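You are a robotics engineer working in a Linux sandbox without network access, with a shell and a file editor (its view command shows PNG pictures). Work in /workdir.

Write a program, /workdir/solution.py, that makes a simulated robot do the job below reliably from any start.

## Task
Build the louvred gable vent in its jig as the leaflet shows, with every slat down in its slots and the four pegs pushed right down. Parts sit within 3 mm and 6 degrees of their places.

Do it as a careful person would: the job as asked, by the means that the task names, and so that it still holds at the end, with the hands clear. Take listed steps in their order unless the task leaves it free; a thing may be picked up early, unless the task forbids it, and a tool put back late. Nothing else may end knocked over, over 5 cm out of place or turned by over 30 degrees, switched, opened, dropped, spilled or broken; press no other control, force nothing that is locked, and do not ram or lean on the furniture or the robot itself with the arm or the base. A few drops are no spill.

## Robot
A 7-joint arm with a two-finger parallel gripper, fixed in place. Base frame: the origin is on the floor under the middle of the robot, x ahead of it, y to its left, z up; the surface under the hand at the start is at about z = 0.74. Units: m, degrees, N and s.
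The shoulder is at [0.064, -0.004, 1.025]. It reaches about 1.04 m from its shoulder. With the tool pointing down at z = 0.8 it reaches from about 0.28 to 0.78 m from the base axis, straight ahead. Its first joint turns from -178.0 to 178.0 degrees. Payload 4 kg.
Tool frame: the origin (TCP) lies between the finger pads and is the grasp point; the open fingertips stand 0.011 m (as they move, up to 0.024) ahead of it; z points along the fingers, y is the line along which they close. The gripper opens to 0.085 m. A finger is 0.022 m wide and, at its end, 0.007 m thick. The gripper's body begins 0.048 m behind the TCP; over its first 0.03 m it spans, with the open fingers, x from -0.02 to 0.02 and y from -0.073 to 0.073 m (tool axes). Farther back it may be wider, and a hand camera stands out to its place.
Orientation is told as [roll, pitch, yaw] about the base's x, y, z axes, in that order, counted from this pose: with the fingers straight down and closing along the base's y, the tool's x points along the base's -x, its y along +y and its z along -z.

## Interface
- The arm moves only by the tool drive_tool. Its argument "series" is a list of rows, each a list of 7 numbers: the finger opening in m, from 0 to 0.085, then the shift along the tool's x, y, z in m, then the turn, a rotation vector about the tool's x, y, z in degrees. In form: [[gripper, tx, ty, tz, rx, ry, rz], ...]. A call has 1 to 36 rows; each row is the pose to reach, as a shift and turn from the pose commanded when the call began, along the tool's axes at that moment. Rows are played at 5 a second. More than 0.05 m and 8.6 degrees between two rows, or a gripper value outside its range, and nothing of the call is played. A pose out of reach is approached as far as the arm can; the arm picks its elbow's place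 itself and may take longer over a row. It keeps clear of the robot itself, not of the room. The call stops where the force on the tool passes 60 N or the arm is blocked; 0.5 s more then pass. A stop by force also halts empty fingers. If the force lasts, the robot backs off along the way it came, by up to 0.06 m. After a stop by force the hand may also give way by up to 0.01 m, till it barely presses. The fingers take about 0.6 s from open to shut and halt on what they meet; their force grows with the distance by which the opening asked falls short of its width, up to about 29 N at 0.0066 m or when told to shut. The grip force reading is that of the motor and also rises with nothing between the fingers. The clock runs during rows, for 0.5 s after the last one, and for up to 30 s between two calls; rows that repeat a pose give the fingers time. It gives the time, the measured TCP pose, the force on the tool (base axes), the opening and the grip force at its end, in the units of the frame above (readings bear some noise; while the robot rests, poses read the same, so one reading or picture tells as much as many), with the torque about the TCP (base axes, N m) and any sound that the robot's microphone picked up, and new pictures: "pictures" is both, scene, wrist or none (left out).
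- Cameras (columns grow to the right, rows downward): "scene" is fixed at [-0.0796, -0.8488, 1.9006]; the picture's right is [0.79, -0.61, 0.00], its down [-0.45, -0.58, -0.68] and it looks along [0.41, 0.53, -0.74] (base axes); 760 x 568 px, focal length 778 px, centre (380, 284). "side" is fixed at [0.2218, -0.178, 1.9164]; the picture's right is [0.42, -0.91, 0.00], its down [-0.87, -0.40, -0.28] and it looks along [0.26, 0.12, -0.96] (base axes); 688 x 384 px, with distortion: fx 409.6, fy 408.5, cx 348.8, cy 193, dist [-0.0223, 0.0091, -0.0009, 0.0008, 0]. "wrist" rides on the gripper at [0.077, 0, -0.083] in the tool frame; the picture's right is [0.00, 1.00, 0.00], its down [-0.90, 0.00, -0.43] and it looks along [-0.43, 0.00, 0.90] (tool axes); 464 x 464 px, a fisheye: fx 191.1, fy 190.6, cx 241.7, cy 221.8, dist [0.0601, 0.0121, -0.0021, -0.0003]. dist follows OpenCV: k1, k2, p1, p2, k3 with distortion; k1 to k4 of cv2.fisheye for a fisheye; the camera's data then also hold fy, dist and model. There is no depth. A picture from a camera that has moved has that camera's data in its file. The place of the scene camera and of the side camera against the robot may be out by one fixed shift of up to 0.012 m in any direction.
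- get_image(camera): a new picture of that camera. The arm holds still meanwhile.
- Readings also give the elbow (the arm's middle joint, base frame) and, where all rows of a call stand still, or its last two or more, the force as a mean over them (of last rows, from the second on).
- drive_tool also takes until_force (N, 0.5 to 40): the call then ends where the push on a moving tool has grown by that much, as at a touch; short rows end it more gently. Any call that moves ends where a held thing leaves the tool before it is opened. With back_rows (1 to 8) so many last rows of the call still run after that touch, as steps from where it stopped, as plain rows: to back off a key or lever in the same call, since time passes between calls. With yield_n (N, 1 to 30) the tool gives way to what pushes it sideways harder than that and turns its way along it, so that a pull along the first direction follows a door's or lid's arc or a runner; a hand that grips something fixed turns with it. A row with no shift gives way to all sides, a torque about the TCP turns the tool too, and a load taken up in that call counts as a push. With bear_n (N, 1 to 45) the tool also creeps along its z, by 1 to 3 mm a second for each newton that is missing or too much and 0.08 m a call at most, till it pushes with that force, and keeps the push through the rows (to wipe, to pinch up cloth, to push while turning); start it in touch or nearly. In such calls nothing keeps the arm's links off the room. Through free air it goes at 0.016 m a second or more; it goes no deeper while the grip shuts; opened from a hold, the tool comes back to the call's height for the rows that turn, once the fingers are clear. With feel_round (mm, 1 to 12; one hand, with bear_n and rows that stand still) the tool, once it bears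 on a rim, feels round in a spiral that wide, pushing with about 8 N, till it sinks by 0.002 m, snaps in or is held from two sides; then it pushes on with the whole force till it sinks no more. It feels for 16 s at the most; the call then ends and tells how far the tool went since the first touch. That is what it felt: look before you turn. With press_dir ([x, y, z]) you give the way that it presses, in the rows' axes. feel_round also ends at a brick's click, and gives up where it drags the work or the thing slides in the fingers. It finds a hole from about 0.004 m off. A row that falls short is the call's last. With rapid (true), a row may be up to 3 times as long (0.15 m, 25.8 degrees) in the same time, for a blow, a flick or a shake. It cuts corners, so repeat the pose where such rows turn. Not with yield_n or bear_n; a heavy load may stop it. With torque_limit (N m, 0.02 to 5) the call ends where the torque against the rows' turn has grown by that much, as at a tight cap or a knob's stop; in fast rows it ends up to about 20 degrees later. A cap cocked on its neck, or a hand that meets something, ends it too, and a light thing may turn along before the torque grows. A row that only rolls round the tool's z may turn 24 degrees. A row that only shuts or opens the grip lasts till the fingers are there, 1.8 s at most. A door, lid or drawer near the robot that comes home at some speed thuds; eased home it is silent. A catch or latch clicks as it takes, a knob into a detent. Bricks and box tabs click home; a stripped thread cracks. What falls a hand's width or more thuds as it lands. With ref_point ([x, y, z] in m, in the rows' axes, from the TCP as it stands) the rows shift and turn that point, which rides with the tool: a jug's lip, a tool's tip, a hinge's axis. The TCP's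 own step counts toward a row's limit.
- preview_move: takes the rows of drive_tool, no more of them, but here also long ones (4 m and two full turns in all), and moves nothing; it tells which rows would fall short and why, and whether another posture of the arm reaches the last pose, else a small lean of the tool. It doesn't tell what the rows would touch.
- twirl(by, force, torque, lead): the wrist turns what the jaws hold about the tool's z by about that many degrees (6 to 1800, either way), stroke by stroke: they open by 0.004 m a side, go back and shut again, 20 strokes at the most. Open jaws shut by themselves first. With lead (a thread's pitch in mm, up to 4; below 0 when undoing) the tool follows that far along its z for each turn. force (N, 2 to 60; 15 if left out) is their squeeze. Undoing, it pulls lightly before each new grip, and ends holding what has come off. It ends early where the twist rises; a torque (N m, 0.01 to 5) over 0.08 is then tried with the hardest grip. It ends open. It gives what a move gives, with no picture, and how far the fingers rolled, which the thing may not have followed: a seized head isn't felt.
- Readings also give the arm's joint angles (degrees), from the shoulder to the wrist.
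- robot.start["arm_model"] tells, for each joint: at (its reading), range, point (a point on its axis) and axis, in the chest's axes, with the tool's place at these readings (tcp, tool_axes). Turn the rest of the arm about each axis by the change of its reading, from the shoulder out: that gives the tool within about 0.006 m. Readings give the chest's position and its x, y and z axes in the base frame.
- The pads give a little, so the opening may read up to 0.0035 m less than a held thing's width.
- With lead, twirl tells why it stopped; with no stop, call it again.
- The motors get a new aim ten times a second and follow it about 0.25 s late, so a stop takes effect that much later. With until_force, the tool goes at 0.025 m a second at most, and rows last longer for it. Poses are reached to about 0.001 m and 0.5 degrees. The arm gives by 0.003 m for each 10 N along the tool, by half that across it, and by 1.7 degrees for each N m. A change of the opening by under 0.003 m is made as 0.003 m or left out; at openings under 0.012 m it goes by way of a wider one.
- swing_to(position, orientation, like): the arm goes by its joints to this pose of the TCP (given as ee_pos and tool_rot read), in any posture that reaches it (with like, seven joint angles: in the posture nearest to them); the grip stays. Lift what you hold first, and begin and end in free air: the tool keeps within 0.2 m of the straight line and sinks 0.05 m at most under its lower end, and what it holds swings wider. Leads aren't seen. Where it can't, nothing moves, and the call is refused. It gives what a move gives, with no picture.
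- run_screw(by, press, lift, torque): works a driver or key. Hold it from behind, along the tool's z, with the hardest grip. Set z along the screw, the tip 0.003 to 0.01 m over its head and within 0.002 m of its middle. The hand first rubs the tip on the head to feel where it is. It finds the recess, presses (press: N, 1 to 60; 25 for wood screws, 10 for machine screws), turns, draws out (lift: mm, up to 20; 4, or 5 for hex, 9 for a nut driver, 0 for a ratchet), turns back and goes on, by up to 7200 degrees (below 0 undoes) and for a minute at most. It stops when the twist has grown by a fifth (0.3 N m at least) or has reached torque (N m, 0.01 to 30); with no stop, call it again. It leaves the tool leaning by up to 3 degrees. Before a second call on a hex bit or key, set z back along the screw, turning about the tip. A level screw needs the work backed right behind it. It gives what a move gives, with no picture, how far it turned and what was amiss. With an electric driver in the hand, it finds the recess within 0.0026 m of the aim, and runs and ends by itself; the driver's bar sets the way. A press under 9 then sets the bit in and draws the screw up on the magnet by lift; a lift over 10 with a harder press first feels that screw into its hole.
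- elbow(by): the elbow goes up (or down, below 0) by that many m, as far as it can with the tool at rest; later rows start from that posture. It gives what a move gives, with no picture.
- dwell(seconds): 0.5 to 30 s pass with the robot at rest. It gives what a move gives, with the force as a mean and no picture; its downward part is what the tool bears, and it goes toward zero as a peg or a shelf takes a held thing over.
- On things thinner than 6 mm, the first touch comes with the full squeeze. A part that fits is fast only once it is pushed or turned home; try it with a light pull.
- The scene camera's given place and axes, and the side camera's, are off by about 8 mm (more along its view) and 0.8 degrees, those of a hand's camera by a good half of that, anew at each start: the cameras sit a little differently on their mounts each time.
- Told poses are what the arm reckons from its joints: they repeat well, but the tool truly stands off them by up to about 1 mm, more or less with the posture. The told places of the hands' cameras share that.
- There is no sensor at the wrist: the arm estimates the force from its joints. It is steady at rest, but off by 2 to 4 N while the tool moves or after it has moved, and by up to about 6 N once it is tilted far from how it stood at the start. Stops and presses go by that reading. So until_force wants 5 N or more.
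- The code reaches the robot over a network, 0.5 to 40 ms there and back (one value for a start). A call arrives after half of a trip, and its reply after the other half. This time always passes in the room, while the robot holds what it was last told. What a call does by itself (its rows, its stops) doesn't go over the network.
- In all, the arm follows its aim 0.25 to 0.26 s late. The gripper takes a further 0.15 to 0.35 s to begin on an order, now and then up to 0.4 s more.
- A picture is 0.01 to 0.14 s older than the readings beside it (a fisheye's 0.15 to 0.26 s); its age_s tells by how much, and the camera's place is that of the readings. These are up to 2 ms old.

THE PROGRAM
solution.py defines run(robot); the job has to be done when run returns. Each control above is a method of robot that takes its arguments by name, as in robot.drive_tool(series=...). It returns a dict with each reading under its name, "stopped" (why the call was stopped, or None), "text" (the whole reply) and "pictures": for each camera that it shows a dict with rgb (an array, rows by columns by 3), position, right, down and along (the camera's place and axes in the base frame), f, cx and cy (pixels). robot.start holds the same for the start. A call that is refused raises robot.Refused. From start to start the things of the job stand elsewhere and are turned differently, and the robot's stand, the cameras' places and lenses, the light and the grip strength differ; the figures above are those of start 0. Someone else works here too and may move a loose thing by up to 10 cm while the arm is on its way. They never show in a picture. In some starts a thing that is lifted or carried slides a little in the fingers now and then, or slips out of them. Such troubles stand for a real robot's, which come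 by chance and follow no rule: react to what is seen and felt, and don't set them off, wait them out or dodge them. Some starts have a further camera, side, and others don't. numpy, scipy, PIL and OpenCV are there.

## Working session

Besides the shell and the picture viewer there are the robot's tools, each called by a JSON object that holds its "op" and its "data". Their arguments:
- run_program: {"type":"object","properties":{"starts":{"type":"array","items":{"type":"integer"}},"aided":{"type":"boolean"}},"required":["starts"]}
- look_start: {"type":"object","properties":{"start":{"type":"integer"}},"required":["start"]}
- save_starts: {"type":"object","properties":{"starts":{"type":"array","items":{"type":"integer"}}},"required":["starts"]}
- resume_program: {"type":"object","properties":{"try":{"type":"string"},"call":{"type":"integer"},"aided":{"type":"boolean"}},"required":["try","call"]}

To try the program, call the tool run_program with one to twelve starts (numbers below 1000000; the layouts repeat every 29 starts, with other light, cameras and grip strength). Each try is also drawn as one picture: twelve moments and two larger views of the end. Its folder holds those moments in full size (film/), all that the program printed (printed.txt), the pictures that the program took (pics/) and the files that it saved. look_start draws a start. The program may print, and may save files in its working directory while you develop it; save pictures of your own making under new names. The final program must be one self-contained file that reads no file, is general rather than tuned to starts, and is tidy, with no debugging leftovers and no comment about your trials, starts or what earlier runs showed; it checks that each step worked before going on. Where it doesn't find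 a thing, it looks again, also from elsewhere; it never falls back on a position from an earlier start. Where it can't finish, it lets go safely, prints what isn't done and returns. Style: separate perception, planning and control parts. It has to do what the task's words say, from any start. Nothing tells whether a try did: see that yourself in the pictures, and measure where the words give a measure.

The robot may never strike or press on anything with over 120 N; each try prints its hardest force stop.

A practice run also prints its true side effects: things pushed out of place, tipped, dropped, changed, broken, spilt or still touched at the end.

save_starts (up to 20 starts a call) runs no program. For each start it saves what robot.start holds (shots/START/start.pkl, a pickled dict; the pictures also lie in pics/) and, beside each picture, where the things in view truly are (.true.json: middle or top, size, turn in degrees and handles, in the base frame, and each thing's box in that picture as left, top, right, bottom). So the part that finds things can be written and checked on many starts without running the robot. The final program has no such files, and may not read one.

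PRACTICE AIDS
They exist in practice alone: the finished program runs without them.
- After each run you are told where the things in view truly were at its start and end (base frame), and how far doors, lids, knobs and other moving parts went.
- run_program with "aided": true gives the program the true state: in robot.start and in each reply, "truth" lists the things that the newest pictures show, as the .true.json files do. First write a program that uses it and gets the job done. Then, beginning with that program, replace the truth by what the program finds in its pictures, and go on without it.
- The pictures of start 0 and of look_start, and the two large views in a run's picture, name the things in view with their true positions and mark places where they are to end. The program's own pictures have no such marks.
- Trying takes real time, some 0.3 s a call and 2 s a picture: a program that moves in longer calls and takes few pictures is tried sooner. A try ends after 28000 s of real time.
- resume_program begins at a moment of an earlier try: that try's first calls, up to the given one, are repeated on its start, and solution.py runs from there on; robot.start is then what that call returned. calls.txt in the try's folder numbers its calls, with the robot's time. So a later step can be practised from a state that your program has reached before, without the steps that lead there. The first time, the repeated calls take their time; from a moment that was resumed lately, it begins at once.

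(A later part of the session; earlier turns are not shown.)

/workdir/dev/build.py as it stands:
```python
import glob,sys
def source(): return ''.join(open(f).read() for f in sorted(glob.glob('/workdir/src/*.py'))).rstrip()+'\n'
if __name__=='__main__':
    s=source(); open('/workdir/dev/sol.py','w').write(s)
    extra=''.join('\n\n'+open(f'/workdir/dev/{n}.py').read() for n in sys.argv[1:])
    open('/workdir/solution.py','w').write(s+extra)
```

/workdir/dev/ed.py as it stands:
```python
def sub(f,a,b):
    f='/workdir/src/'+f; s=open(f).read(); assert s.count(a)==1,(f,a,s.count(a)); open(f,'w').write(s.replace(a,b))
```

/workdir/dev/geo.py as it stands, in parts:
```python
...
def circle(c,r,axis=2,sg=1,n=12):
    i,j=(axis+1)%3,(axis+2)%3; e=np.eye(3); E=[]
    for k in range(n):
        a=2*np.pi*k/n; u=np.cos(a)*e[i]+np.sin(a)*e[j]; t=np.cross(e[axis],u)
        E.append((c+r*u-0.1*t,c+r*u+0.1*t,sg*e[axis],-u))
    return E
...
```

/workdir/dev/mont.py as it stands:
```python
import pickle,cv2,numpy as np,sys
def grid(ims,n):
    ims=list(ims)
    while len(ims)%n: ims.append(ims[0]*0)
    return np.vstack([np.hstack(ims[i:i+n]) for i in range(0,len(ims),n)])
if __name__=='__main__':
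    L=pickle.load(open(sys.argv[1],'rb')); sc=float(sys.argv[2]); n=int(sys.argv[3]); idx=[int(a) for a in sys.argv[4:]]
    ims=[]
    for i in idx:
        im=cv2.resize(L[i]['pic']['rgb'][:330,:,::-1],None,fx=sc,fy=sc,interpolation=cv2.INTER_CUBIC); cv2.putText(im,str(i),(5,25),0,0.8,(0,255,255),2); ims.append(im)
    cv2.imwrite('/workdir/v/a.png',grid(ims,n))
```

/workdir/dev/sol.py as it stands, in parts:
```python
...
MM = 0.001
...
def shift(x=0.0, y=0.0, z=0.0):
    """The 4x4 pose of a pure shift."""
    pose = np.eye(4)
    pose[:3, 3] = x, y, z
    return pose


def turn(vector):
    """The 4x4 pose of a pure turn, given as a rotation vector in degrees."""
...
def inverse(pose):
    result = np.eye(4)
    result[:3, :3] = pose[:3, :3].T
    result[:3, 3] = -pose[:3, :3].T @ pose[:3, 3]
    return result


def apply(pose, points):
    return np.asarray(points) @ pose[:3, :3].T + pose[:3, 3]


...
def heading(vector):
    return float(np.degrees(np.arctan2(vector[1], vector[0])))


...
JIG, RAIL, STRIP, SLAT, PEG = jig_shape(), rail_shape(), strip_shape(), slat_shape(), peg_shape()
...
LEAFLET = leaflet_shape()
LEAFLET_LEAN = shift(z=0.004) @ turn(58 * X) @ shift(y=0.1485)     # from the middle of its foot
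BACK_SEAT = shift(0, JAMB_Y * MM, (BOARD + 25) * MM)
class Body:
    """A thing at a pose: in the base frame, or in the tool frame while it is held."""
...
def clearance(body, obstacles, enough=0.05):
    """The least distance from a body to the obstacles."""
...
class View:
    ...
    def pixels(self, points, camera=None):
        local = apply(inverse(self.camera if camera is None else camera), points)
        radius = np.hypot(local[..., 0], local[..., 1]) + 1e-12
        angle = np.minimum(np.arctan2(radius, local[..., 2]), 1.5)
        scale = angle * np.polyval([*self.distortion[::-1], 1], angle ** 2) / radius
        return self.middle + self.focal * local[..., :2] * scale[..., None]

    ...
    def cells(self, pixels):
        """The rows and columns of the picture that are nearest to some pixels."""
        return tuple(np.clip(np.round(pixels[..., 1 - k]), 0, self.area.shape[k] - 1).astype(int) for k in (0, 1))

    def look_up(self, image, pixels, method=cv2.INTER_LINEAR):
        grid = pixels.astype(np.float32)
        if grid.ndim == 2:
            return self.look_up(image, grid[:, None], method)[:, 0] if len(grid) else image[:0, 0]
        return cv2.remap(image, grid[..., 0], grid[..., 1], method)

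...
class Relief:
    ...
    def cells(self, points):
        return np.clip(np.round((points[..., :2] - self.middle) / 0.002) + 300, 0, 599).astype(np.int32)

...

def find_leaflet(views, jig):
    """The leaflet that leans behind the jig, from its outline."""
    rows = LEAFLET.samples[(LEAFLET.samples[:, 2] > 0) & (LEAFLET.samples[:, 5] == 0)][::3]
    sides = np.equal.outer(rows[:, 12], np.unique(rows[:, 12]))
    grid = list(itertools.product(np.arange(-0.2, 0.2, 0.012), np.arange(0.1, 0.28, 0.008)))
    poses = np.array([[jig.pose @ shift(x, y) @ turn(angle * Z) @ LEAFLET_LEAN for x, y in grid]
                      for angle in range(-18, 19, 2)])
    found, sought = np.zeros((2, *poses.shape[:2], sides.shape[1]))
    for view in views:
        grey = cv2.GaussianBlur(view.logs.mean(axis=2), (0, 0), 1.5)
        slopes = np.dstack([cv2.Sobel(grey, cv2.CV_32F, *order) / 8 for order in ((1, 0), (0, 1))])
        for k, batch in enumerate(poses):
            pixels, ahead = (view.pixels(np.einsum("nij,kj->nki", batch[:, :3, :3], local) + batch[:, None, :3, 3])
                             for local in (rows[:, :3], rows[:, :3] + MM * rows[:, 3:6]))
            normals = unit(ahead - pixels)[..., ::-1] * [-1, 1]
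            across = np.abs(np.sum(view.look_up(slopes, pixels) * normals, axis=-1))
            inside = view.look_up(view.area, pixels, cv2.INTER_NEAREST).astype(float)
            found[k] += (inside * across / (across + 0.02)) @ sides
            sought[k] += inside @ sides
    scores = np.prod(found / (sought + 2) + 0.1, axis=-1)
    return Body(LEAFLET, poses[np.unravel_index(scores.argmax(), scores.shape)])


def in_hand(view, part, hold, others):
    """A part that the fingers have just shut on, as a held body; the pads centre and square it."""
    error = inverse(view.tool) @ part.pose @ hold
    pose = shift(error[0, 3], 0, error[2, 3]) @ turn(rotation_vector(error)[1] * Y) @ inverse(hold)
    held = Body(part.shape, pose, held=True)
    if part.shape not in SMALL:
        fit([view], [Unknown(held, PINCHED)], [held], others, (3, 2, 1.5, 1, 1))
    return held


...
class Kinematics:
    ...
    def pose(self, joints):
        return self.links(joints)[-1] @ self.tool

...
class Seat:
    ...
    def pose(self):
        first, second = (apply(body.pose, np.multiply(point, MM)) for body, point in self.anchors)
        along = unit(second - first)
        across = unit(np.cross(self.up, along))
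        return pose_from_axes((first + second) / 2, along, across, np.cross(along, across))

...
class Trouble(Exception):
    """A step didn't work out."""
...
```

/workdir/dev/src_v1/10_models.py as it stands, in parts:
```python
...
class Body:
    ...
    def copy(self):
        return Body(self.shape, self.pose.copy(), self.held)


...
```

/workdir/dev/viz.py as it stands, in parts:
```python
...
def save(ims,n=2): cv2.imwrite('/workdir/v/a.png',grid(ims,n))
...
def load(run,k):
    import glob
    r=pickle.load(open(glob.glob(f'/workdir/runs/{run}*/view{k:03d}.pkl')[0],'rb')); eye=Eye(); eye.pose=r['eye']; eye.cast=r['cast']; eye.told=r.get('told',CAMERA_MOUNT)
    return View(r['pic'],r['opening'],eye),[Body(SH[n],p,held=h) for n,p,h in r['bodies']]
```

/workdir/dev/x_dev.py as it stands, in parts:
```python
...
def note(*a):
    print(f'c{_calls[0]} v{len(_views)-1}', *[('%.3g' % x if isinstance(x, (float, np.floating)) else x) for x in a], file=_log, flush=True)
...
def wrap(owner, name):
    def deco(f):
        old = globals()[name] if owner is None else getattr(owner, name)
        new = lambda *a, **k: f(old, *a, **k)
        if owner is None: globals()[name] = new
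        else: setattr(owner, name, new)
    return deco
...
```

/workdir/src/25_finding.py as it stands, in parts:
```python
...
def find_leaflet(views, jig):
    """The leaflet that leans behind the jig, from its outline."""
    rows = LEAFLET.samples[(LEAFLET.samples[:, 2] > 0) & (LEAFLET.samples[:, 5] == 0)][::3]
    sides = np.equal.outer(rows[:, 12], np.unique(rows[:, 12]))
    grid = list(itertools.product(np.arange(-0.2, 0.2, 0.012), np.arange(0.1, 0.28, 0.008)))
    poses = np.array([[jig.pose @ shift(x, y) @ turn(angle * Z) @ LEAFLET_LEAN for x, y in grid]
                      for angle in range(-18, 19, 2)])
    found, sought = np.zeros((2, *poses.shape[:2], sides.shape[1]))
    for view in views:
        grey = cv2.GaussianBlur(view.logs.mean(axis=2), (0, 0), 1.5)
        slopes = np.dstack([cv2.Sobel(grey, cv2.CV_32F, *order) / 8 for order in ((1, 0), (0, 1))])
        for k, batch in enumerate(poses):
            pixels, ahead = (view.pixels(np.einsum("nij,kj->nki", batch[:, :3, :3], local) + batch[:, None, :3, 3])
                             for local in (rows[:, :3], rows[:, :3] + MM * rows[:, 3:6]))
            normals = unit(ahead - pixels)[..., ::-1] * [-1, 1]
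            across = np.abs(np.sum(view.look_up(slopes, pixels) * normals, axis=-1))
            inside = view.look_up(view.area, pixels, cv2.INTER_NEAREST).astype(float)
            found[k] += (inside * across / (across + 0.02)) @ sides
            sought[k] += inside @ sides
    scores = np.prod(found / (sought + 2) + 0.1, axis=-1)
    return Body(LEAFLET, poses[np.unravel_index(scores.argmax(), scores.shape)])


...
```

```bash
cd /workdir/dev; cat > t88.py <<'E'
from viz import *
out=pickle.load(open('leaf.pkl','rb')); ims=[]
for run,n,T in out:
    st=int(run.split('start')[1])
    if st in (7001,142):
        v,B=load(run,n+1); views=[load(run,k)[0] for k in range(n+1)]
        for w in views: w.eye=v.eye
        x,y,a={7001:(0.052,0.188,0),142:(0.004,0.156,10)}[st]
        b=Body(LEAFLET,B[0].pose@shift(x,y)@turn(a*Z)@LEAFLET_LEAN)
        for w in views[:8]:
            im=w.rgb[...,::-1].copy()
            rows = LEAFLET.samples[(LEAFLET.samples[:, 2] > 0) & (LEAFLET.samples[:, 5] == 0)][::3]
            for u in w.pixels(apply(b.pose,rows[:,:3])): cv2.circle(im,tuple(u.astype(int)),2,(0,0,255),-1)
            ims.append(im)
save(ims,4)
E
OMP_NUM_THREADS=1 python3 t88.py
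```

```text
(no output)
```

View /workdir/v/a.png

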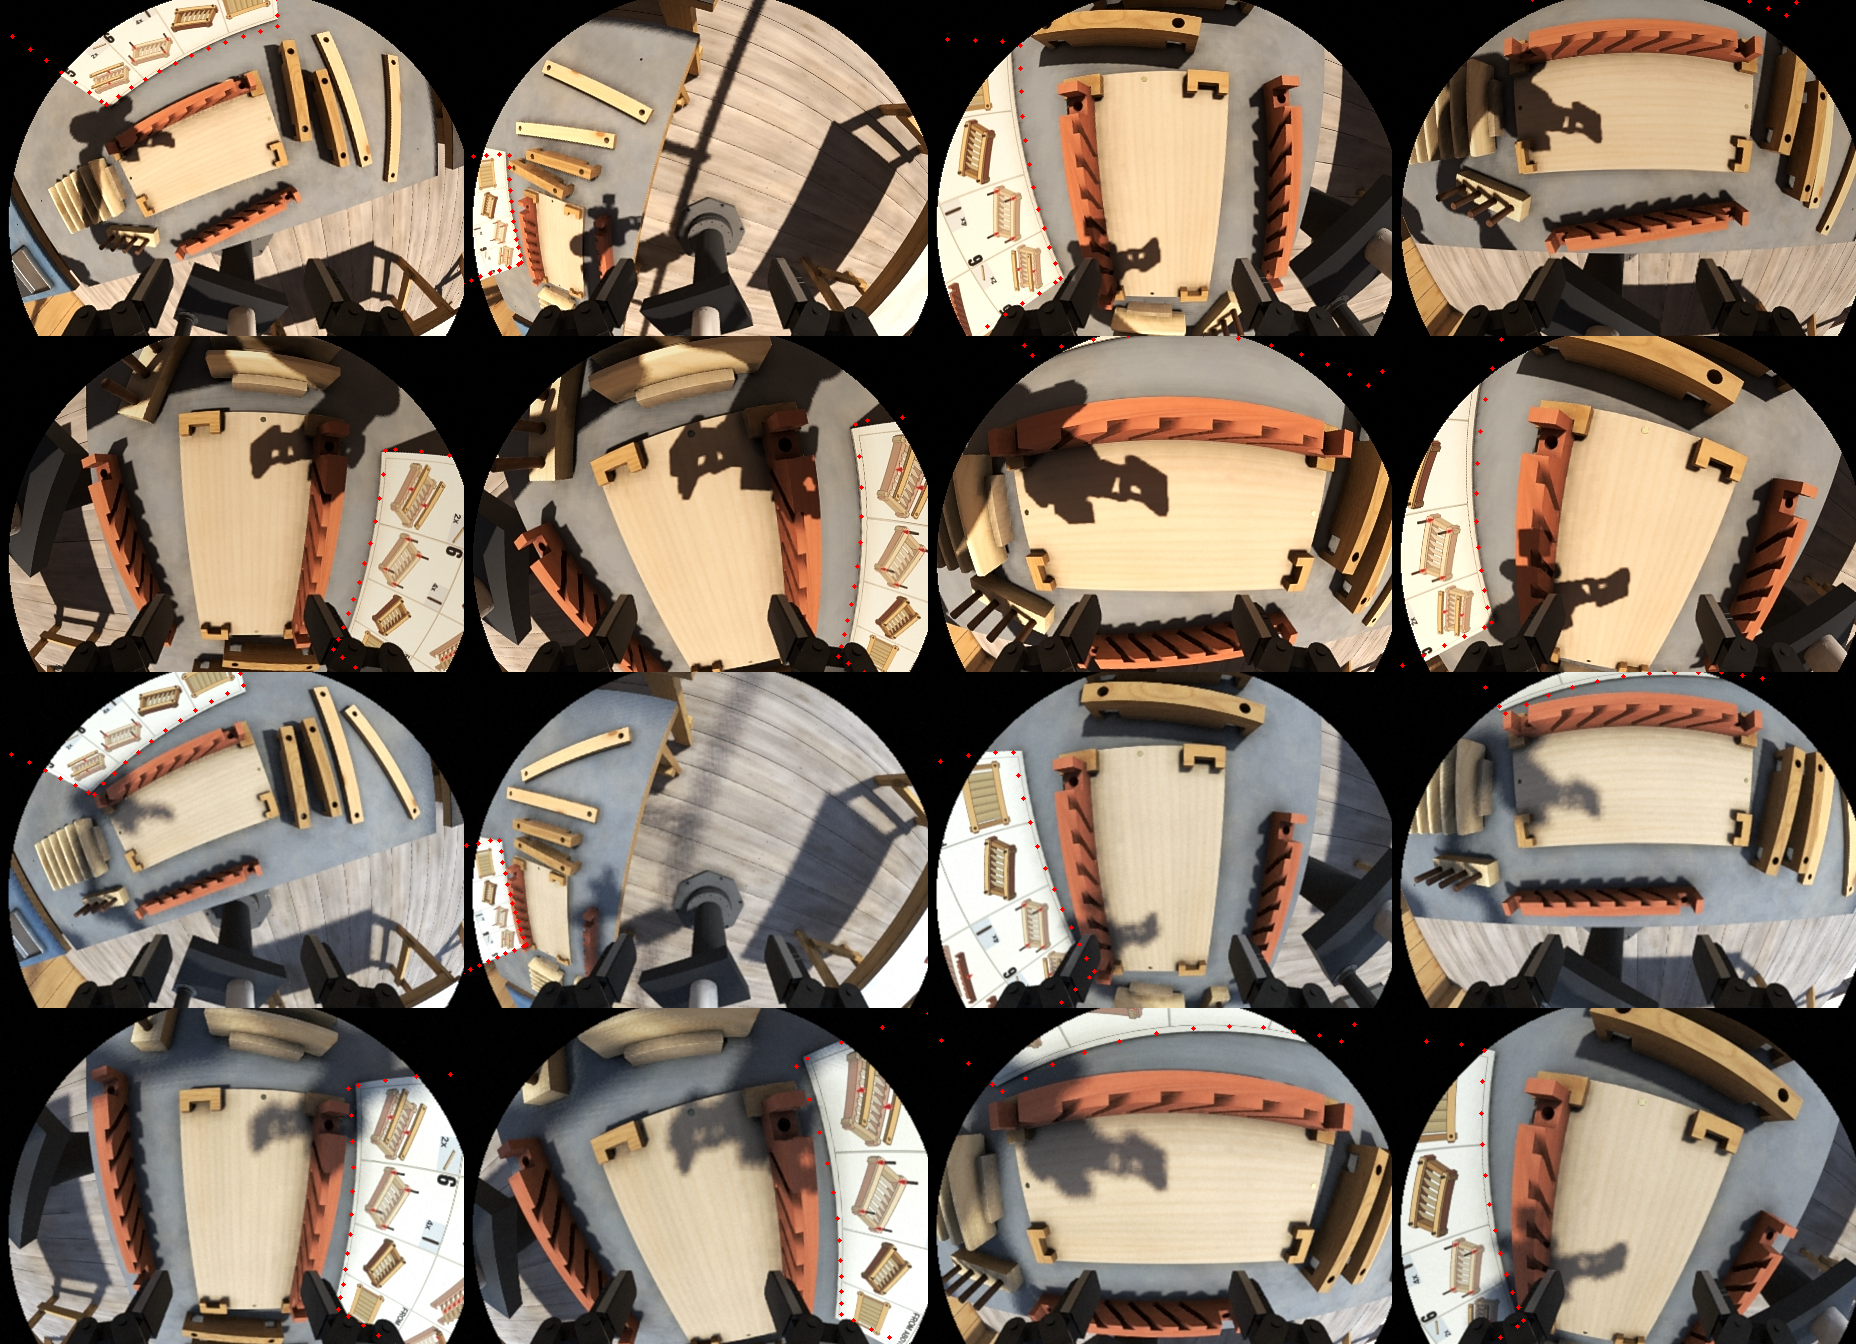

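```bash
cd /workdir/dev; cat > e.py <<'E'
from ed import sub
sub('25_finding.py','''    """The leaflet that leans behind the jig, from its outline."""
    rows = LEAFLET.samples[(LEAFLET.samples[:, 2] > 0) & (LEAFLET.samples[:, 5] == 0)][::3]
''','''    """The leaflet that leans behind the jig, from its foot and its sides; its top is mostly out of view."""
    rows = LEAFLET.samples
    rows = rows[(rows[:, 1] < LEAFLET.high[1] - MM) & (rows[:, 2] > 0) & (rows[:, 5] == 0)][::3]
''')
E
python3 e.py; python3 build.py x_dev; cat > t89.py <<'E'
from viz import *
import collections
out=pickle.load(open('leaf.pkl','rb')); L=collections.defaultdict(list)
for run,n,T in out:
    st=int(run.split('start')[1])
    v,B=load(run,n+1); views=[load(run,k)[0] for k in range(n+1)]
    for w in views: w.eye=v.eye
    b=find_leaflet(views,B[0]); T=inverse(B[0].pose)@b.pose@inverse(LEAFLET_LEAN)
    try: c=clearance(b,[x for x in load(run,n+9)[1] if x.shape is not LEAFLET])*1000
    except Exception: c=99
    L[st%29].append('%d:(%.0f %.0f %.0f|%.0f)'%(st,T[0,3]*1000,T[1,3]*1000,heading(T[:3,0]),c))
for k in sorted(L): print(k,*L[k])
E
OMP_NUM_THREADS=1 python3 t89.py
```

```text
0 203:(64 204 -0|50)
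1 204:(-20 172 10|36) 146:(-8 180 16|23)
2 7020:(-8 196 8|50) 205:(-8 196 8|50)
3 206:(100 140 0|34)
4 207:(4 108 -14|-28) 120:(-128 156 -6|28)
5 208:(-8 196 -14|41) 121:(-8 204 -12|50)
6 238:(4 132 -4|13) 209:(4 132 -4|13) 122:(4 132 -6|7)
7 210:(16 172 -2|50) 123:(16 172 -2|50)
8 240:(-68 196 -10|50) 211:(-68 196 -10|50) 124:(-68 196 -10|50)
9 212:(-56 188 4|35) 125:(-56 188 4|34)
10 126:(-56 172 -8|37)
11 301:(112 196 8|50)
12 7001:(64 188 6|50) 505:(64 196 6|50) 302:(52 188 -0|50)
13 7002:(64 196 -10|50) 100:(64 196 -10|50) 303:(64 196 -10|50) 129:(52 188 -16|21)
14 7003:(-116 172 4|50) 304:(-116 172 4|50) 101:(-116 172 4|50) 130:(-128 172 0|50)
15 7004:(4 172 2|50) 102:(4 172 2|50) 305:(4 172 2|50)
16 7005:(40 196 12|46) 16:(40 196 10|50) 306:(40 196 12|46) 103:(40 196 10|50)
17 7006:(-80 164 -4|43) 104:(-80 164 -4|43) 307:(-80 164 -4|43)
18 308:(64 132 -6|13) 105:(64 132 -6|13)
19 309:(-68 132 0|26) 251:(-68 132 -0|26) 135:(-68 140 -0|34)
20 107:(-8 188 4|49) 310:(-8 188 4|49)
21 311:(88 164 4|43) 108:(100 172 8|37)
22 312:(64 164 -4|99) 109:(64 164 -4|49)
23 7012:(-92 148 10|26) 110:(-92 148 10|26)
26 258:(-56 108 -18|-35) 142:(-8 148 4|30)
27 812346:(-56 156 -2|42) 201:(-56 156 -2|42)
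28 812347:(76 148 10|5) 202:(76 140 8|5)
```

```bash
cd /workdir/dev; cat > e.py <<'E'
from ed import sub
s=open('/workdir/src/25_finding.py').read()
a=s[s.index('def find_leaflet'):s.index('def in_hand')]
sub('25_finding.py',a,'''def find_leaflet(views, jig):
    """The leaflet that leans behind the jig: paler than what lies beside it and before its foot."""
    def rate(poses):
        found, sought = np.zeros((2, len(poses), 3))
        for view in views:
            inner, outer = (view.pixels(points @ poses[:, :3, :3].transpose(0, 2, 1) + poses[:, None, :3, 3])
                            for points in (rim * (LEAFLET.high - 0.006), rim * (LEAFLET.high + 0.006)))
            paleness = view.logs.min(axis=2)
            steps = np.clip((view.look_up(paleness, inner) - view.look_up(paleness, outer)) / 0.15, -1, 1)
            shown = view.area[view.cells(inner)] * view.area[view.cells(outer)]
            found += (shown * steps).reshape(len(poses), 3, -1).sum(axis=2)
            sought += shown.reshape(len(poses), 3, -1).sum(axis=2)
        return np.sum(found / (sought + 10), axis=1)

    shares = np.linspace(-0.95, 0.95, 20)
    rim = np.array([(share, -1, 1) for share in shares] + [(side, share, 1) for side in (-1, 1) for share in shares])
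    feet = np.array([jig.pose @ shift(x, y) for x in np.arange(-0.2, 0.2, 0.008) for y in np.arange(0.11, 0.28, 0.006)])
    poses = np.array([feet @ turn(angle * Z) @ LEAFLET_LEAN for angle in range(-20, 21, 2)])
    scores = np.array([rate(batch) for batch in poses])
    return Body(LEAFLET, poses[np.unravel_index(scores.argmax(), scores.shape)])


''')
E
python3 e.py; python3 build.py x_dev; awk 'length>120' sol.py
sed -i 's/^    return Body(LEAFLET, poses\[np.unravel_index/    best=poses[np.unravel_index(scores.argmax(), scores.shape)]; find_leaflet.info=(scores.max(), scores[np.linalg.norm(poses[...,:3,3]-best[:3,3],axis=-1)>0.05].max())\n&/' sol.py
sed -i "s/|%.0f)'%(st,\(.*\),c))/|%.0f|%.1f %.1f)'%(st,\1,c,*find_leaflet.info))/" t89.py; time OMP_NUM_THREADS=1 python3 t89.py; python3 build.py x_dev
```

```text
0 203:(64 200 -0|50|2.1 1.4)
1 204:(-8 170 14|20|1.9 1.6) 146:(-24 176 10|38|1.8 1.6)
2 7020:(-16 194 6|50|2.0 1.7) 205:(-16 200 8|50|1.9 1.6)
3 206:(96 128 0|22|2.3 1.4)
4 207:(-112 146 -6|18|2.0 1.6) 120:(-112 146 -4|25|2.0 1.6)
5 208:(0 200 -10|50|2.0 1.5) 121:(0 200 -10|50|1.9 1.6)
6 238:(8 128 -4|10|2.1 1.4) 209:(8 128 -4|10|2.1 1.4) 122:(8 128 -4|10|2.1 1.4)
7 210:(16 170 -2|50|1.9 1.4) 123:(16 170 -2|50|1.9 1.4)
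8 240:(-72 188 -10|45|2.1 1.5) 211:(-72 188 -10|45|2.2 1.4) 124:(-72 194 -12|44|2.0 1.3)
9 212:(-56 182 4|31|1.9 1.5) 125:(-64 188 4|29|1.9 1.5)
10 126:(-56 176 -6|48|1.9 1.9)
11 301:(104 188 8|50|2.1 1.2)
12 7001:(56 194 4|50|1.9 1.5) 505:(56 188 4|50|1.9 1.7) 302:(56 188 4|50|1.9 1.6)
13 7002:(56 188 -14|30|2.1 1.6) 100:(56 188 -14|30|2.1 1.5) 303:(56 188 -14|30|2.1 1.6) 129:(56 188 -14|29|2.2 1.6)
14 7003:(-120 170 2|50|1.9 1.3) 304:(-120 170 2|50|1.9 1.2) 101:(-120 170 2|50|1.9 1.3) 130:(-120 164 4|50|1.8 1.3)
15 7004:(8 170 4|50|2.1 1.6) 102:(8 170 4|50|2.1 1.6) 305:(8 170 4|50|2.2 1.6)
16 7005:(40 188 10|45|2.2 1.4) 16:(40 188 10|45|2.2 1.3) 306:(40 188 10|45|2.2 1.4) 103:(40 188 10|45|2.2 1.4)
17 7006:(-64 146 -4|25|2.0 1.6) 104:(-64 146 -4|25|2.1 1.6) 307:(-64 146 -4|25|2.1 1.6)
18 308:(72 134 -2|24|2.1 1.4) 105:(72 134 -2|24|2.1 1.4)
19 309:(-72 134 0|28|2.1 1.5) 251:(-64 140 2|30|2.0 1.4) 135:(-72 134 -0|28|2.1 1.5)
20 107:(-16 182 2|36|1.9 1.4) 310:(-16 182 2|36|2.0 1.5)
21 311:(96 164 8|29|1.8 1.5) 108:(96 164 8|29|2.0 1.4)
22 312:(64 164 -6|99|1.9 1.3) 109:(64 158 -4|43|2.2 1.3)
23 7012:(-88 146 10|23|2.1 1.4) 110:(-88 146 10|23|2.1 1.4)
26 258:(0 146 6|21|2.0 1.4) 142:(0 146 6|21|2.0 1.4)
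27 812346:(-64 152 -4|31|2.2 1.4) 201:(-64 152 -4|31|2.2 1.4)
28 812347:(72 146 8|11|1.9 1.4) 202:(72 146 8|11|1.9 1.5)
real	2m53.140s
user	2m51.791s
sys	0m0.446s
```

```bash
cd /workdir/dev; cat > t90.py <<'E'
from viz import *
from scipy.optimize import differential_evolution
out=pickle.load(open('leaf.pkl','rb'))
shares = np.linspace(-0.95, 0.95, 20)
rim = np.array([(share, -1, 1) for share in shares] + [(side, share, 1) for side in (-1, 1) for share in shares])
for run,n,T in out:
    st=int(run.split('start')[1])
    if st not in (126,7002,7003,7004,7006,7012,505,812347): continue
    v,B=load(run,n+1); views=[load(run,k)[0] for k in range(n+8)]
    for w in views: w.eye=v.eye; w.pale=w.logs.min(axis=2)
    def f(p,detail=False):
        P=B[0].pose@T@shift(p[0],p[1])@turn(p[2]*Z)@shift(z=p[5])@turn(p[3]*X)@shift(y=0.1485); high=np.array([p[4],0.1485,0]); fo=so=0
        for view in views:
            a,b=(view.pixels(apply(P,rim*(high+s*np.array([0.004,0.004,0])))) for s in (-1,1))
            st_=np.clip((view.look_up(view.pale,a)-view.look_up(view.pale,b))/0.3,-1,1); sh=view.area[view.cells(a)]*view.area[view.cells(b)]
            fo=fo+(sh*st_).reshape(3,-1).sum(1); so=so+sh.reshape(3,-1).sum(1)
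        return fo/(so+3) if detail else -np.sum(fo/(so+3))
    r=differential_evolution(f,[(-.03,.03),(-.03,.03),(-8,8),(45,75),(0.195,0.235),(0,0.02)],maxiter=40,popsize=10,seed=0,polish=False)
    print(st,r.x*[1000,1000,1,1,1000,1000],f(r.x,True))
E
time OMP_NUM_THREADS=1 python3 t90.py
```

```text
812347 [  0.82  -4.68   1.01  59.75 211.54   6.98] [0.89 0.91 0.78]
7012 [  2.78   0.21   0.7   58.48 210.99   6.68] [0.97 0.91 0.87]
7006 [ 15.71  -1.89   0.48  60.75 211.32   5.1 ] [0.98 0.85 0.79]
7004 [  4.52   2.38   1.41  62.68 210.27   1.21] [0.97 0.93 0.7 ]
7003 [ -4.17  -2.68  -0.28  60.63 210.46   6.12] [0.98 0.88 0.87]
7002 [ -3.97  -6.57  -2.58  60.09 209.3    7.97] [0.98 0.87 0.7 ]
505 [ -5.32  -2.96  -2.05  58.93 211.9    7.14] [0.97 0.91 0.62]
126 [ 16.92  -8.98  -0.68  59.44 210.8    5.37] [0.98 0.75 0.78]
real	0m27.928s
user	0m27.431s
sys	0m0.204s
```

```bash
cd /workdir/dev; cat > e.py <<'E'
from ed import sub
sub('10_models.py','shift(z=0.004) @ turn(58 * X)','shift(z=0.006) @ turn(60 * X)')
sub('25_finding.py','''            inner, outer = (view.pixels(points @ poses[:, :3, :3].transpose(0, 2, 1) + poses[:, None, :3, 3])
                            for points in (rim * (LEAFLET.high - 0.006), rim * (LEAFLET.high + 0.006)))
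''','''            inner, outer = (view.pixels(points @ poses[:, :3, :3].transpose(0, 2, 1) + poses[:, None, :3, 3])
                            for points in (rim * (LEAFLET.high - 0.008), rim * (LEAFLET.high + 0.008)))
''')
sub('25_finding.py','/ 0.15, -1, 1)','/ 0.3, -1, 1)')
sub('25_finding.py','[(share, -1, 1) for share in shares] + [(side, share, 1)','[(share, -1, 0) for share in shares] + [(side, share, 0)')
E
python3 e.py; python3 build.py x_dev; awk 'length>120' sol.py
sed -i 's/^    return Body(LEAFLET, poses\[np.unravel_index/    best=poses[np.unravel_index(scores.argmax(), scores.shape)]; find_leaflet.info=(scores.max(), scores[np.linalg.norm(poses[...,:3,3]-best[:3,3],axis=-1)>0.05].max())\n&/' sol.py
time OMP_NUM_THREADS=1 python3 t89.py; python3 build.py x_dev; cat x_drop.py | head -30
```

```text
0 203:(72 200 2|44|2.2 1.2)
1 204:(-16 176 12|34|1.9 1.3) 146:(-16 176 12|34|1.8 1.3)
2 7020:(-8 194 6|50|2.0 1.4) 205:(-8 194 6|50|1.9 1.3)
3 206:(96 134 0|28|2.3 1.2)
4 207:(-112 146 -6|18|2.0 1.4) 120:(-112 146 -6|18|2.1 1.4)
5 208:(0 206 -10|50|1.9 1.4) 121:(0 200 -10|50|1.9 1.4)
6 238:(8 134 -4|16|2.1 1.3) 209:(8 134 -4|16|2.1 1.3) 122:(8 134 -4|16|2.1 1.3)
7 210:(24 170 -0|50|1.9 1.3) 123:(24 170 -0|50|1.9 1.3)
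8 240:(-72 194 -10|50|2.1 1.2) 211:(-72 188 -10|45|2.2 1.2) 124:(-72 194 -10|50|2.0 1.2)
9 212:(-56 182 4|30|2.0 1.3) 125:(-56 182 4|30|2.0 1.4)
10 126:(-48 176 -6|48|1.9 1.7)
11 301:(104 194 8|50|2.1 1.2)
12 7001:(56 194 4|50|1.9 1.4) 505:(64 188 4|50|2.0 1.4) 302:(64 188 4|50|1.9 1.3)
13 7002:(64 188 -12|38|2.2 1.2) 100:(64 188 -12|38|2.0 1.2) 303:(64 188 -12|38|2.2 1.3) 129:(64 188 -12|38|2.2 1.3)
14 7003:(-120 170 4|50|1.8 1.1) 304:(-120 176 4|50|1.8 1.2) 101:(-120 170 4|50|1.9 1.0) 130:(-120 164 4|50|1.8 1.1)
15 7004:(8 170 4|50|2.1 1.3) 102:(8 170 4|50|2.3 1.4) 305:(8 170 4|50|2.2 1.3)
16 7005:(32 188 10|45|2.2 1.2) 16:(40 194 10|50|2.2 1.2) 306:(40 194 10|50|2.2 1.2) 103:(32 188 10|45|2.2 1.2)
17 7006:(-64 146 -4|25|2.0 1.4) 104:(-64 152 -4|31|1.9 1.3) 307:(-64 152 -4|31|2.0 1.4)
18 308:(72 128 -4|14|2.1 1.3) 105:(72 134 -2|24|2.1 1.3)
19 309:(-72 134 -2|20|2.0 1.3) 251:(-72 134 -2|20|2.1 1.3) 135:(-72 134 -2|20|2.1 1.2)
20 107:(-8 188 4|49|1.9 1.4) 310:(-8 188 4|49|2.0 1.4)
21 311:(88 170 6|42|1.8 1.4) 108:(96 170 8|35|2.0 1.3)
22 312:(64 164 -4|99|1.9 1.2) 109:(64 164 -4|49|2.2 1.3)
23 7012:(-88 146 12|19|2.2 1.3) 110:(-88 146 10|23|2.2 1.3)
26 258:(0 146 6|21|2.0 1.3) 142:(0 146 6|21|2.0 1.3)
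27 812346:(-56 158 -2|44|2.3 1.2) 201:(-64 158 -4|37|2.3 1.2)
28 812347:(72 146 8|11|2.0 1.2) 202:(72 146 8|11|2.0 1.2)
# practice only: a few drops in each try; goes on after a lost slat or peg
_todo = {}
@wrap(Builder, 'take')
def _(old, self, part, g, seat):
    if not _todo:
        r = _rng[0]
        _todo.update({k: 1 for k in (r.choice(['front jamb', 'rail 1', 'rail 2', 'cover strip 1', 'cover strip 2']), f'slat {r.integers(1, 4)}', f'slat {r.integers(4, 7)}', f'peg {r.integers(1, 3)}', f'peg {r.integers(3, 5)}')})
    old(self, part, g, seat)
    if _todo.get(seat.label): _todo[seat.label] = 0; _arm_drop(); note('  will drop', seat.label)
@wrap(Builder, 'install')
def _(old, self, seat):
    try: old(self, seat)
    except Trouble as t:
        if seat.shape not in SMALL or self.arm.holding: raise
        note('GAVE UP', seat.label, t); print('gave up', seat.label); self.doubt = None; self.bench.missing = []
        for p in self.bench.parts(seat.shape):
            if p.astray: self.bench.loose.remove(p); self.bench.fixtures.append(p)
real	3m9.203s
user	3m5.877s
sys	0m0.545s
```

```bash
cd /workdir/dev; cat > x_catch.py <<'E'
_off = {'slat 1': 0.0035, 'slat 2': -0.0035, 'slat 3': 0.005, 'slat 4': -0.005, 'slat 5': 0.0025, 'slat 6': -0.0025}
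@wrap(Builder, 'put')
def _(old, self, seat, *a):
    _last['off'] = _off.pop(seat.label, 0)
    if _last['off']: note('  OFF', _last['off'] / MM)
    old(self, seat, *a)
@wrap(Builder, 'aim')
def _(old, self, seat, spin):
    old(self, seat, spin); axis = seat.pose[:3, 0] * np.sign(seat.pose[:3, 0] @ self.goal[:3, 0])
    self.goal = shift(*_last['off'] * axis) @ self.goal
@wrap(Builder, 'install')
def _(old, self, seat):
    if seat.shape is RAIL: raise Trouble('test over')
    old(self, seat)
E
python3 build.py x_dev x_catch
```

```text
(no output)
```

{"op": "run_program", "data": {"starts": [7002,7001,7003,109]}}

```text
start 7002: the program ran to its end; ended at 725 s after 303 calls; force stops 0; side effects: none; picture: runs/030_start7002/film.png
truly, at the start (base frame, m): front jamb middle [0.378, -0.052, 0.765], turned -99.0 degrees; louvre slat middle [0.677, 0.424, 0.776], turned -118.0 degrees; louvre slat middle [0.66, 0.392, 0.776], turned -118.0 degrees; louvre slat middle [0.644, 0.36, 0.776], turned -118.0 degrees; louvre slat middle [0.627, 0.328, 0.776], turned -118.0 degrees; louvre slat middle [0.61, 0.296, 0.776], turned -118.0 degrees; louvre slat middle [0.593, 0.265, 0.776], turned -118.0 degrees; notched rail middle [0.547, -0.25, 0.765], turned -15.0 degrees; notched rail middle [0.502, -0.327, 0.765], turned 6.0 degrees; cover strip middle [0.459, -0.398, 0.747], turned -1.0 degrees; cover strip middle [0.482, -0.501, 0.747], turned 1.0 degrees; tall peg middle [0.426, 0.319, 0.79], turned -116.0 degrees; tall peg middle [0.41, 0.287, 0.79], turned -116.0 degrees; tall peg middle [0.395, 0.254, 0.79], turned -116.0 degrees; tall peg middle [0.379, 0.222, 0.79], turned -116.0 degrees; back jamb middle [0.612, -0.03, 0.777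], turned -90.0 degrees
truly, at the end (base frame, m): front jamb middle [0.458, -0.03, 0.777], turned -90.0 degrees; louvre slat middle [0.536, -0.121, 0.777], turned -90.0 degrees; louvre slat middle [0.536, -0.083, 0.777], turned -90.0 degrees; louvre slat middle [0.536, 0.069, 0.777], turned 90.0 degrees; louvre slat middle [0.536, 0.031, 0.777], turned -90.0 degrees; louvre slat middle [0.536, -0.007, 0.777], turned -90.0 degrees; louvre slat middle [0.534, -0.045, 0.777], turned 90.0 degrees; notched rail middle [0.547, -0.25, 0.765], turned -15.0 degrees; notched rail middle [0.502, -0.327, 0.765], turned 6.0 degrees; cover strip middle [0.459, -0.398, 0.747], turned -1.0 degrees; cover strip middle [0.482, -0.501, 0.747], turned 1.0 degrees; tall peg middle [0.426, 0.319, 0.79], turned -116.0 degrees; tall peg middle [0.41, 0.287, 0.79], turned -116.0 degrees; tall peg middle [0.395, 0.254, 0.79], turned -116.0 degrees; tall peg middle [0.379, 0.222, 0.79], turned -116.0 degrees; back jamb middle [0.612, -0.03, 0.777], turned -90.0 degrees
Trouble with slat 1: it is not where it was.
Trouble with slat 2: it is not where it was.
Trouble with slat 2: it doesn't go in.
Trouble with slat 3: it doesn't go in.
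Not done: rail 1 and all steps after it, because test over.

start 7001: the program ran to its end; ended at 660 s after 269 calls; force stops 0; side effects: none; picture: runs/030_start7001/film.png
truly, at the start (base frame, m): front jamb middle [0.381, 0.17, 0.765], turned -36.0 degrees; louvre slat middle [0.231, 0.626, 0.776], turned -49.0 degrees; louvre slat middle [0.255, 0.599, 0.776], turned -49.0 degrees; louvre slat middle [0.278, 0.571, 0.776], turned -49.0 degrees; louvre slat middle [0.302, 0.544, 0.776], turned -49.0 degrees; louvre slat middle [0.325, 0.517, 0.776], turned -49.0 degrees; louvre slat middle [0.349, 0.49, 0.776], turned -49.0 degrees; notched rail middle [0.699, 0.179, 0.765], turned 37.0 degrees; notched rail middle [0.688, 0.088, 0.765], turned 45.0 degrees; cover strip middle [0.793, -0.068, 0.747], turned -148.0 degrees; cover strip middle [0.756, 0.064, 0.747], turned 50.0 degrees; tall peg middle [0.21, 0.457, 0.79], turned -69.0 degrees; tall peg middle [0.223, 0.423, 0.79], turned -69.0 degrees; tall peg middle [0.236, 0.39, 0.79], turned -69.0 degrees; tall peg middle [0.249, 0.356, 0.79], turned -69.0 degrees; back jamb middle [0.56, 0.376, 0.777], turned -45.0 degrees
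truly, at the end (base frame, m): front jamb middle [0.45, 0.267, 0.777], turned -45.0 degrees; louvre slat middle [0.569, 0.257, 0.777], turned -45.0 degrees; louvre slat middle [0.543, 0.285, 0.777], turned 135.0 degrees; louvre slat middle [0.515, 0.31, 0.777], turned -45.0 degrees; louvre slat middle [0.489, 0.339, 0.777], turned -45.0 degrees; louvre slat middle [0.461, 0.364, 0.777], turned -45.0 degrees; louvre slat middle [0.436, 0.393, 0.777], turned -45.0 degrees; notched rail middle [0.699, 0.179, 0.765], turned 37.0 degrees; notched rail middle [0.688, 0.088, 0.765], turned 45.0 degrees; cover strip middle [0.793, -0.068, 0.747], turned -148.0 degrees; cover strip middle [0.756, 0.064, 0.747], turned 50.0 degrees; tall peg middle [0.21, 0.457, 0.79], turned -69.0 degrees; tall peg middle [0.223, 0.423, 0.79], turned -69.0 degrees; tall peg middle [0.236, 0.39, 0.79], turned -69.0 degrees; tall peg middle [0.249, 0.356, 0.79], turned -69.0 degrees; back jamb middle [0.56, 0.377, 0.777], turned -45.0 degrees
Trouble with slat 3: it doesn't go in.
Trouble with slat 5: it doesn't go in.
Not done: rail 1 and all steps after it, because test over.

start 7003: the program ran to its end; ended at 582 s after 231 calls; force stops 0; side effects: none; picture: runs/030_start7003/film.png
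truly, at the start (base frame, m): front jamb middle [0.448, 0.2, 0.765], turned -44.0 degrees; louvre slat middle [0.174, 0.764, 0.776], turned -66.0 degrees; louvre slat middle [0.189, 0.732, 0.776], turned -66.0 degrees; louvre slat middle [0.203, 0.699, 0.776], turned -66.0 degrees; louvre slat middle [0.218, 0.666, 0.776], turned -66.0 degrees; louvre slat middle [0.233, 0.633, 0.776], turned -66.0 degrees; louvre slat middle [0.248, 0.6, 0.776], turned -66.0 degrees; notched rail middle [0.557, 0.27, 0.765], turned 17.0 degrees; notched rail middle [0.685, 0.214, 0.765], turned 54.0 degrees; cover strip middle [0.847, 0.2, 0.747], turned -134.0 degrees; cover strip middle [0.695, 0.125, 0.747], turned 45.0 degrees; tall peg middle [0.122, 0.566, 0.79], turned -64.0 degrees; tall peg middle [0.137, 0.534, 0.79], turned -64.0 degrees; tall peg middle [0.153, 0.501, 0.79], turned -64.0 degrees; tall peg middle [0.169, 0.469, 0.79], turned -64.0 degrees; narrow peg block middle [0.145, 0.517, 0.756], turned -64.0 degrees
truly, at the end (base frame, m): front jamb middle [0.38, 0.409, 0.777], turned -45.0 degrees; louvre slat middle [0.498, 0.398, 0.777], turned -45.0 degrees; louvre slat middle [0.473, 0.427, 0.777], turned -45.0 degrees; louvre slat middle [0.444, 0.452, 0.777], turned -45.0 degrees; louvre slat middle [0.418, 0.48, 0.777], turned 135.0 degrees; louvre slat middle [0.39, 0.506, 0.777], turned -45.0 degrees; louvre slat middle [0.365, 0.534, 0.777], turned -45.0 degrees; notched rail middle [0.557, 0.27, 0.765], turned 17.0 degrees; notched rail middle [0.685, 0.214, 0.765], turned 54.0 degrees; cover strip middle [0.847, 0.2, 0.747], turned -134.0 degrees; cover strip middle [0.695, 0.125, 0.747], turned 45.0 degrees; tall peg middle [0.122, 0.566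, 0.79], turned -64.0 degrees; tall peg middle [0.137, 0.534, 0.79], turned -64.0 degrees; tall peg middle [0.153, 0.501, 0.79], turned -64.0 degrees; tall peg middle [0.169, 0.469, 0.79], turned -64.0 degrees; back jamb middle [0.489, 0.518, 0.777], turned -45.0 degrees
Trouble with slat 3: it doesn't go in.
Not done: rail 1 and all steps after it, because test over.

start 109: the program ran to its end; ended at 687 s after 285 calls; force stops 0; side effects: none; picture: runs/030_start109/film.png
truly, at the start (base frame, m): front jamb middle [0.369, -0.039, 0.765], turned 95.0 degrees; louvre slat middle [0.686, 0.421, 0.776], turned -94.0 degrees; louvre slat middle [0.684, 0.385, 0.776], turned -94.0 degrees; louvre slat middle [0.681, 0.349, 0.776], turned -94.0 degrees; louvre slat middle [0.678, 0.313, 0.776], turned -94.0 degrees; louvre slat middle [0.675, 0.277, 0.776], turned -94.0 degrees; louvre slat middle [0.673, 0.241, 0.776], turned -94.0 degrees; notched rail middle [0.401, -0.252, 0.765], turned -11.0 degrees; notched rail middle [0.476, -0.337, 0.765], turned -4.0 degrees; cover strip middle [0.506, -0.392, 0.747], turned 0.0 degrees; cover strip middle [0.596, -0.551, 0.747], turned -4.0 degrees; tall peg middle [0.54, 0.332, 0.79], turned -129.0 degrees; tall peg middle [0.517, 0.304, 0.79], turned -129.0 degrees; tall peg middle [0.495, 0.276, 0.79], turned -129.0 degrees; tall peg middle [0.472, 0.248, 0.79], turned -129.0 degrees; back jamb middle [0.612, -0.03, 0.777], turned -90.0 degrees
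truly, at the end (base frame, m): front jamb middle [0.458, -0.03, 0.777], turned -90.0 degrees; louvre slat middle [0.534, -0.121, 0.777], turned -90.0 degrees; louvre slat middle [0.537, -0.083, 0.777], turned -90.0 degrees; louvre slat middle [0.534, -0.045, 0.777], turned -90.0 degrees; louvre slat middle [0.536, 0.069, 0.777], turned 90.0 degrees; louvre slat middle [0.534, 0.031, 0.777], turned -90.0 degrees; louvre slat middle [0.536, -0.007, 0.777], turned -90.0 degrees; notched rail middle [0.401, -0.252, 0.765], turned -11.0 degrees; notched rail middle [0.476, -0.337, 0.765], turned -4.0 degrees; cover strip middle [0.506, -0.392, 0.747], turned 0.0 degrees; cover strip middle [0.596, -0.551, 0.747], turned -4.0 degrees; tall peg middle [0.54, 0.332, 0.79], turned -129.0 degrees; tall peg middle [0.517, 0.304, 0.79], turned -129.0 degrees; tall peg middle [0.495, 0.276, 0.79], turned -129.0 degrees; tall peg middle [0.472, 0.248, 0.79], turned -129.0 degrees; back jamb middle [0.612, -0.03, 0.777], turned -90.0 degrees
Trouble with slat 1: it is not where it was.
Trouble with slat 1: it doesn't go in.
Trouble with slat 3: it doesn't go in.
Not done: rail 1 and all steps after it, because test over.
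```

```bash
cd /workdir/dev; python3 build.py; wc -l /workdir/solution.py; awk 'length>120' /workdir/solution.py | head; python3 -m pyflakes /workdir/solution.py 2>&1 | head; grep -n "open(\|pickle\|truth\|x_dev\|x_catch" /workdir/solution.py | head
```

```text
2119 /workdir/solution.py
python3.13: No module named pyflakes
```

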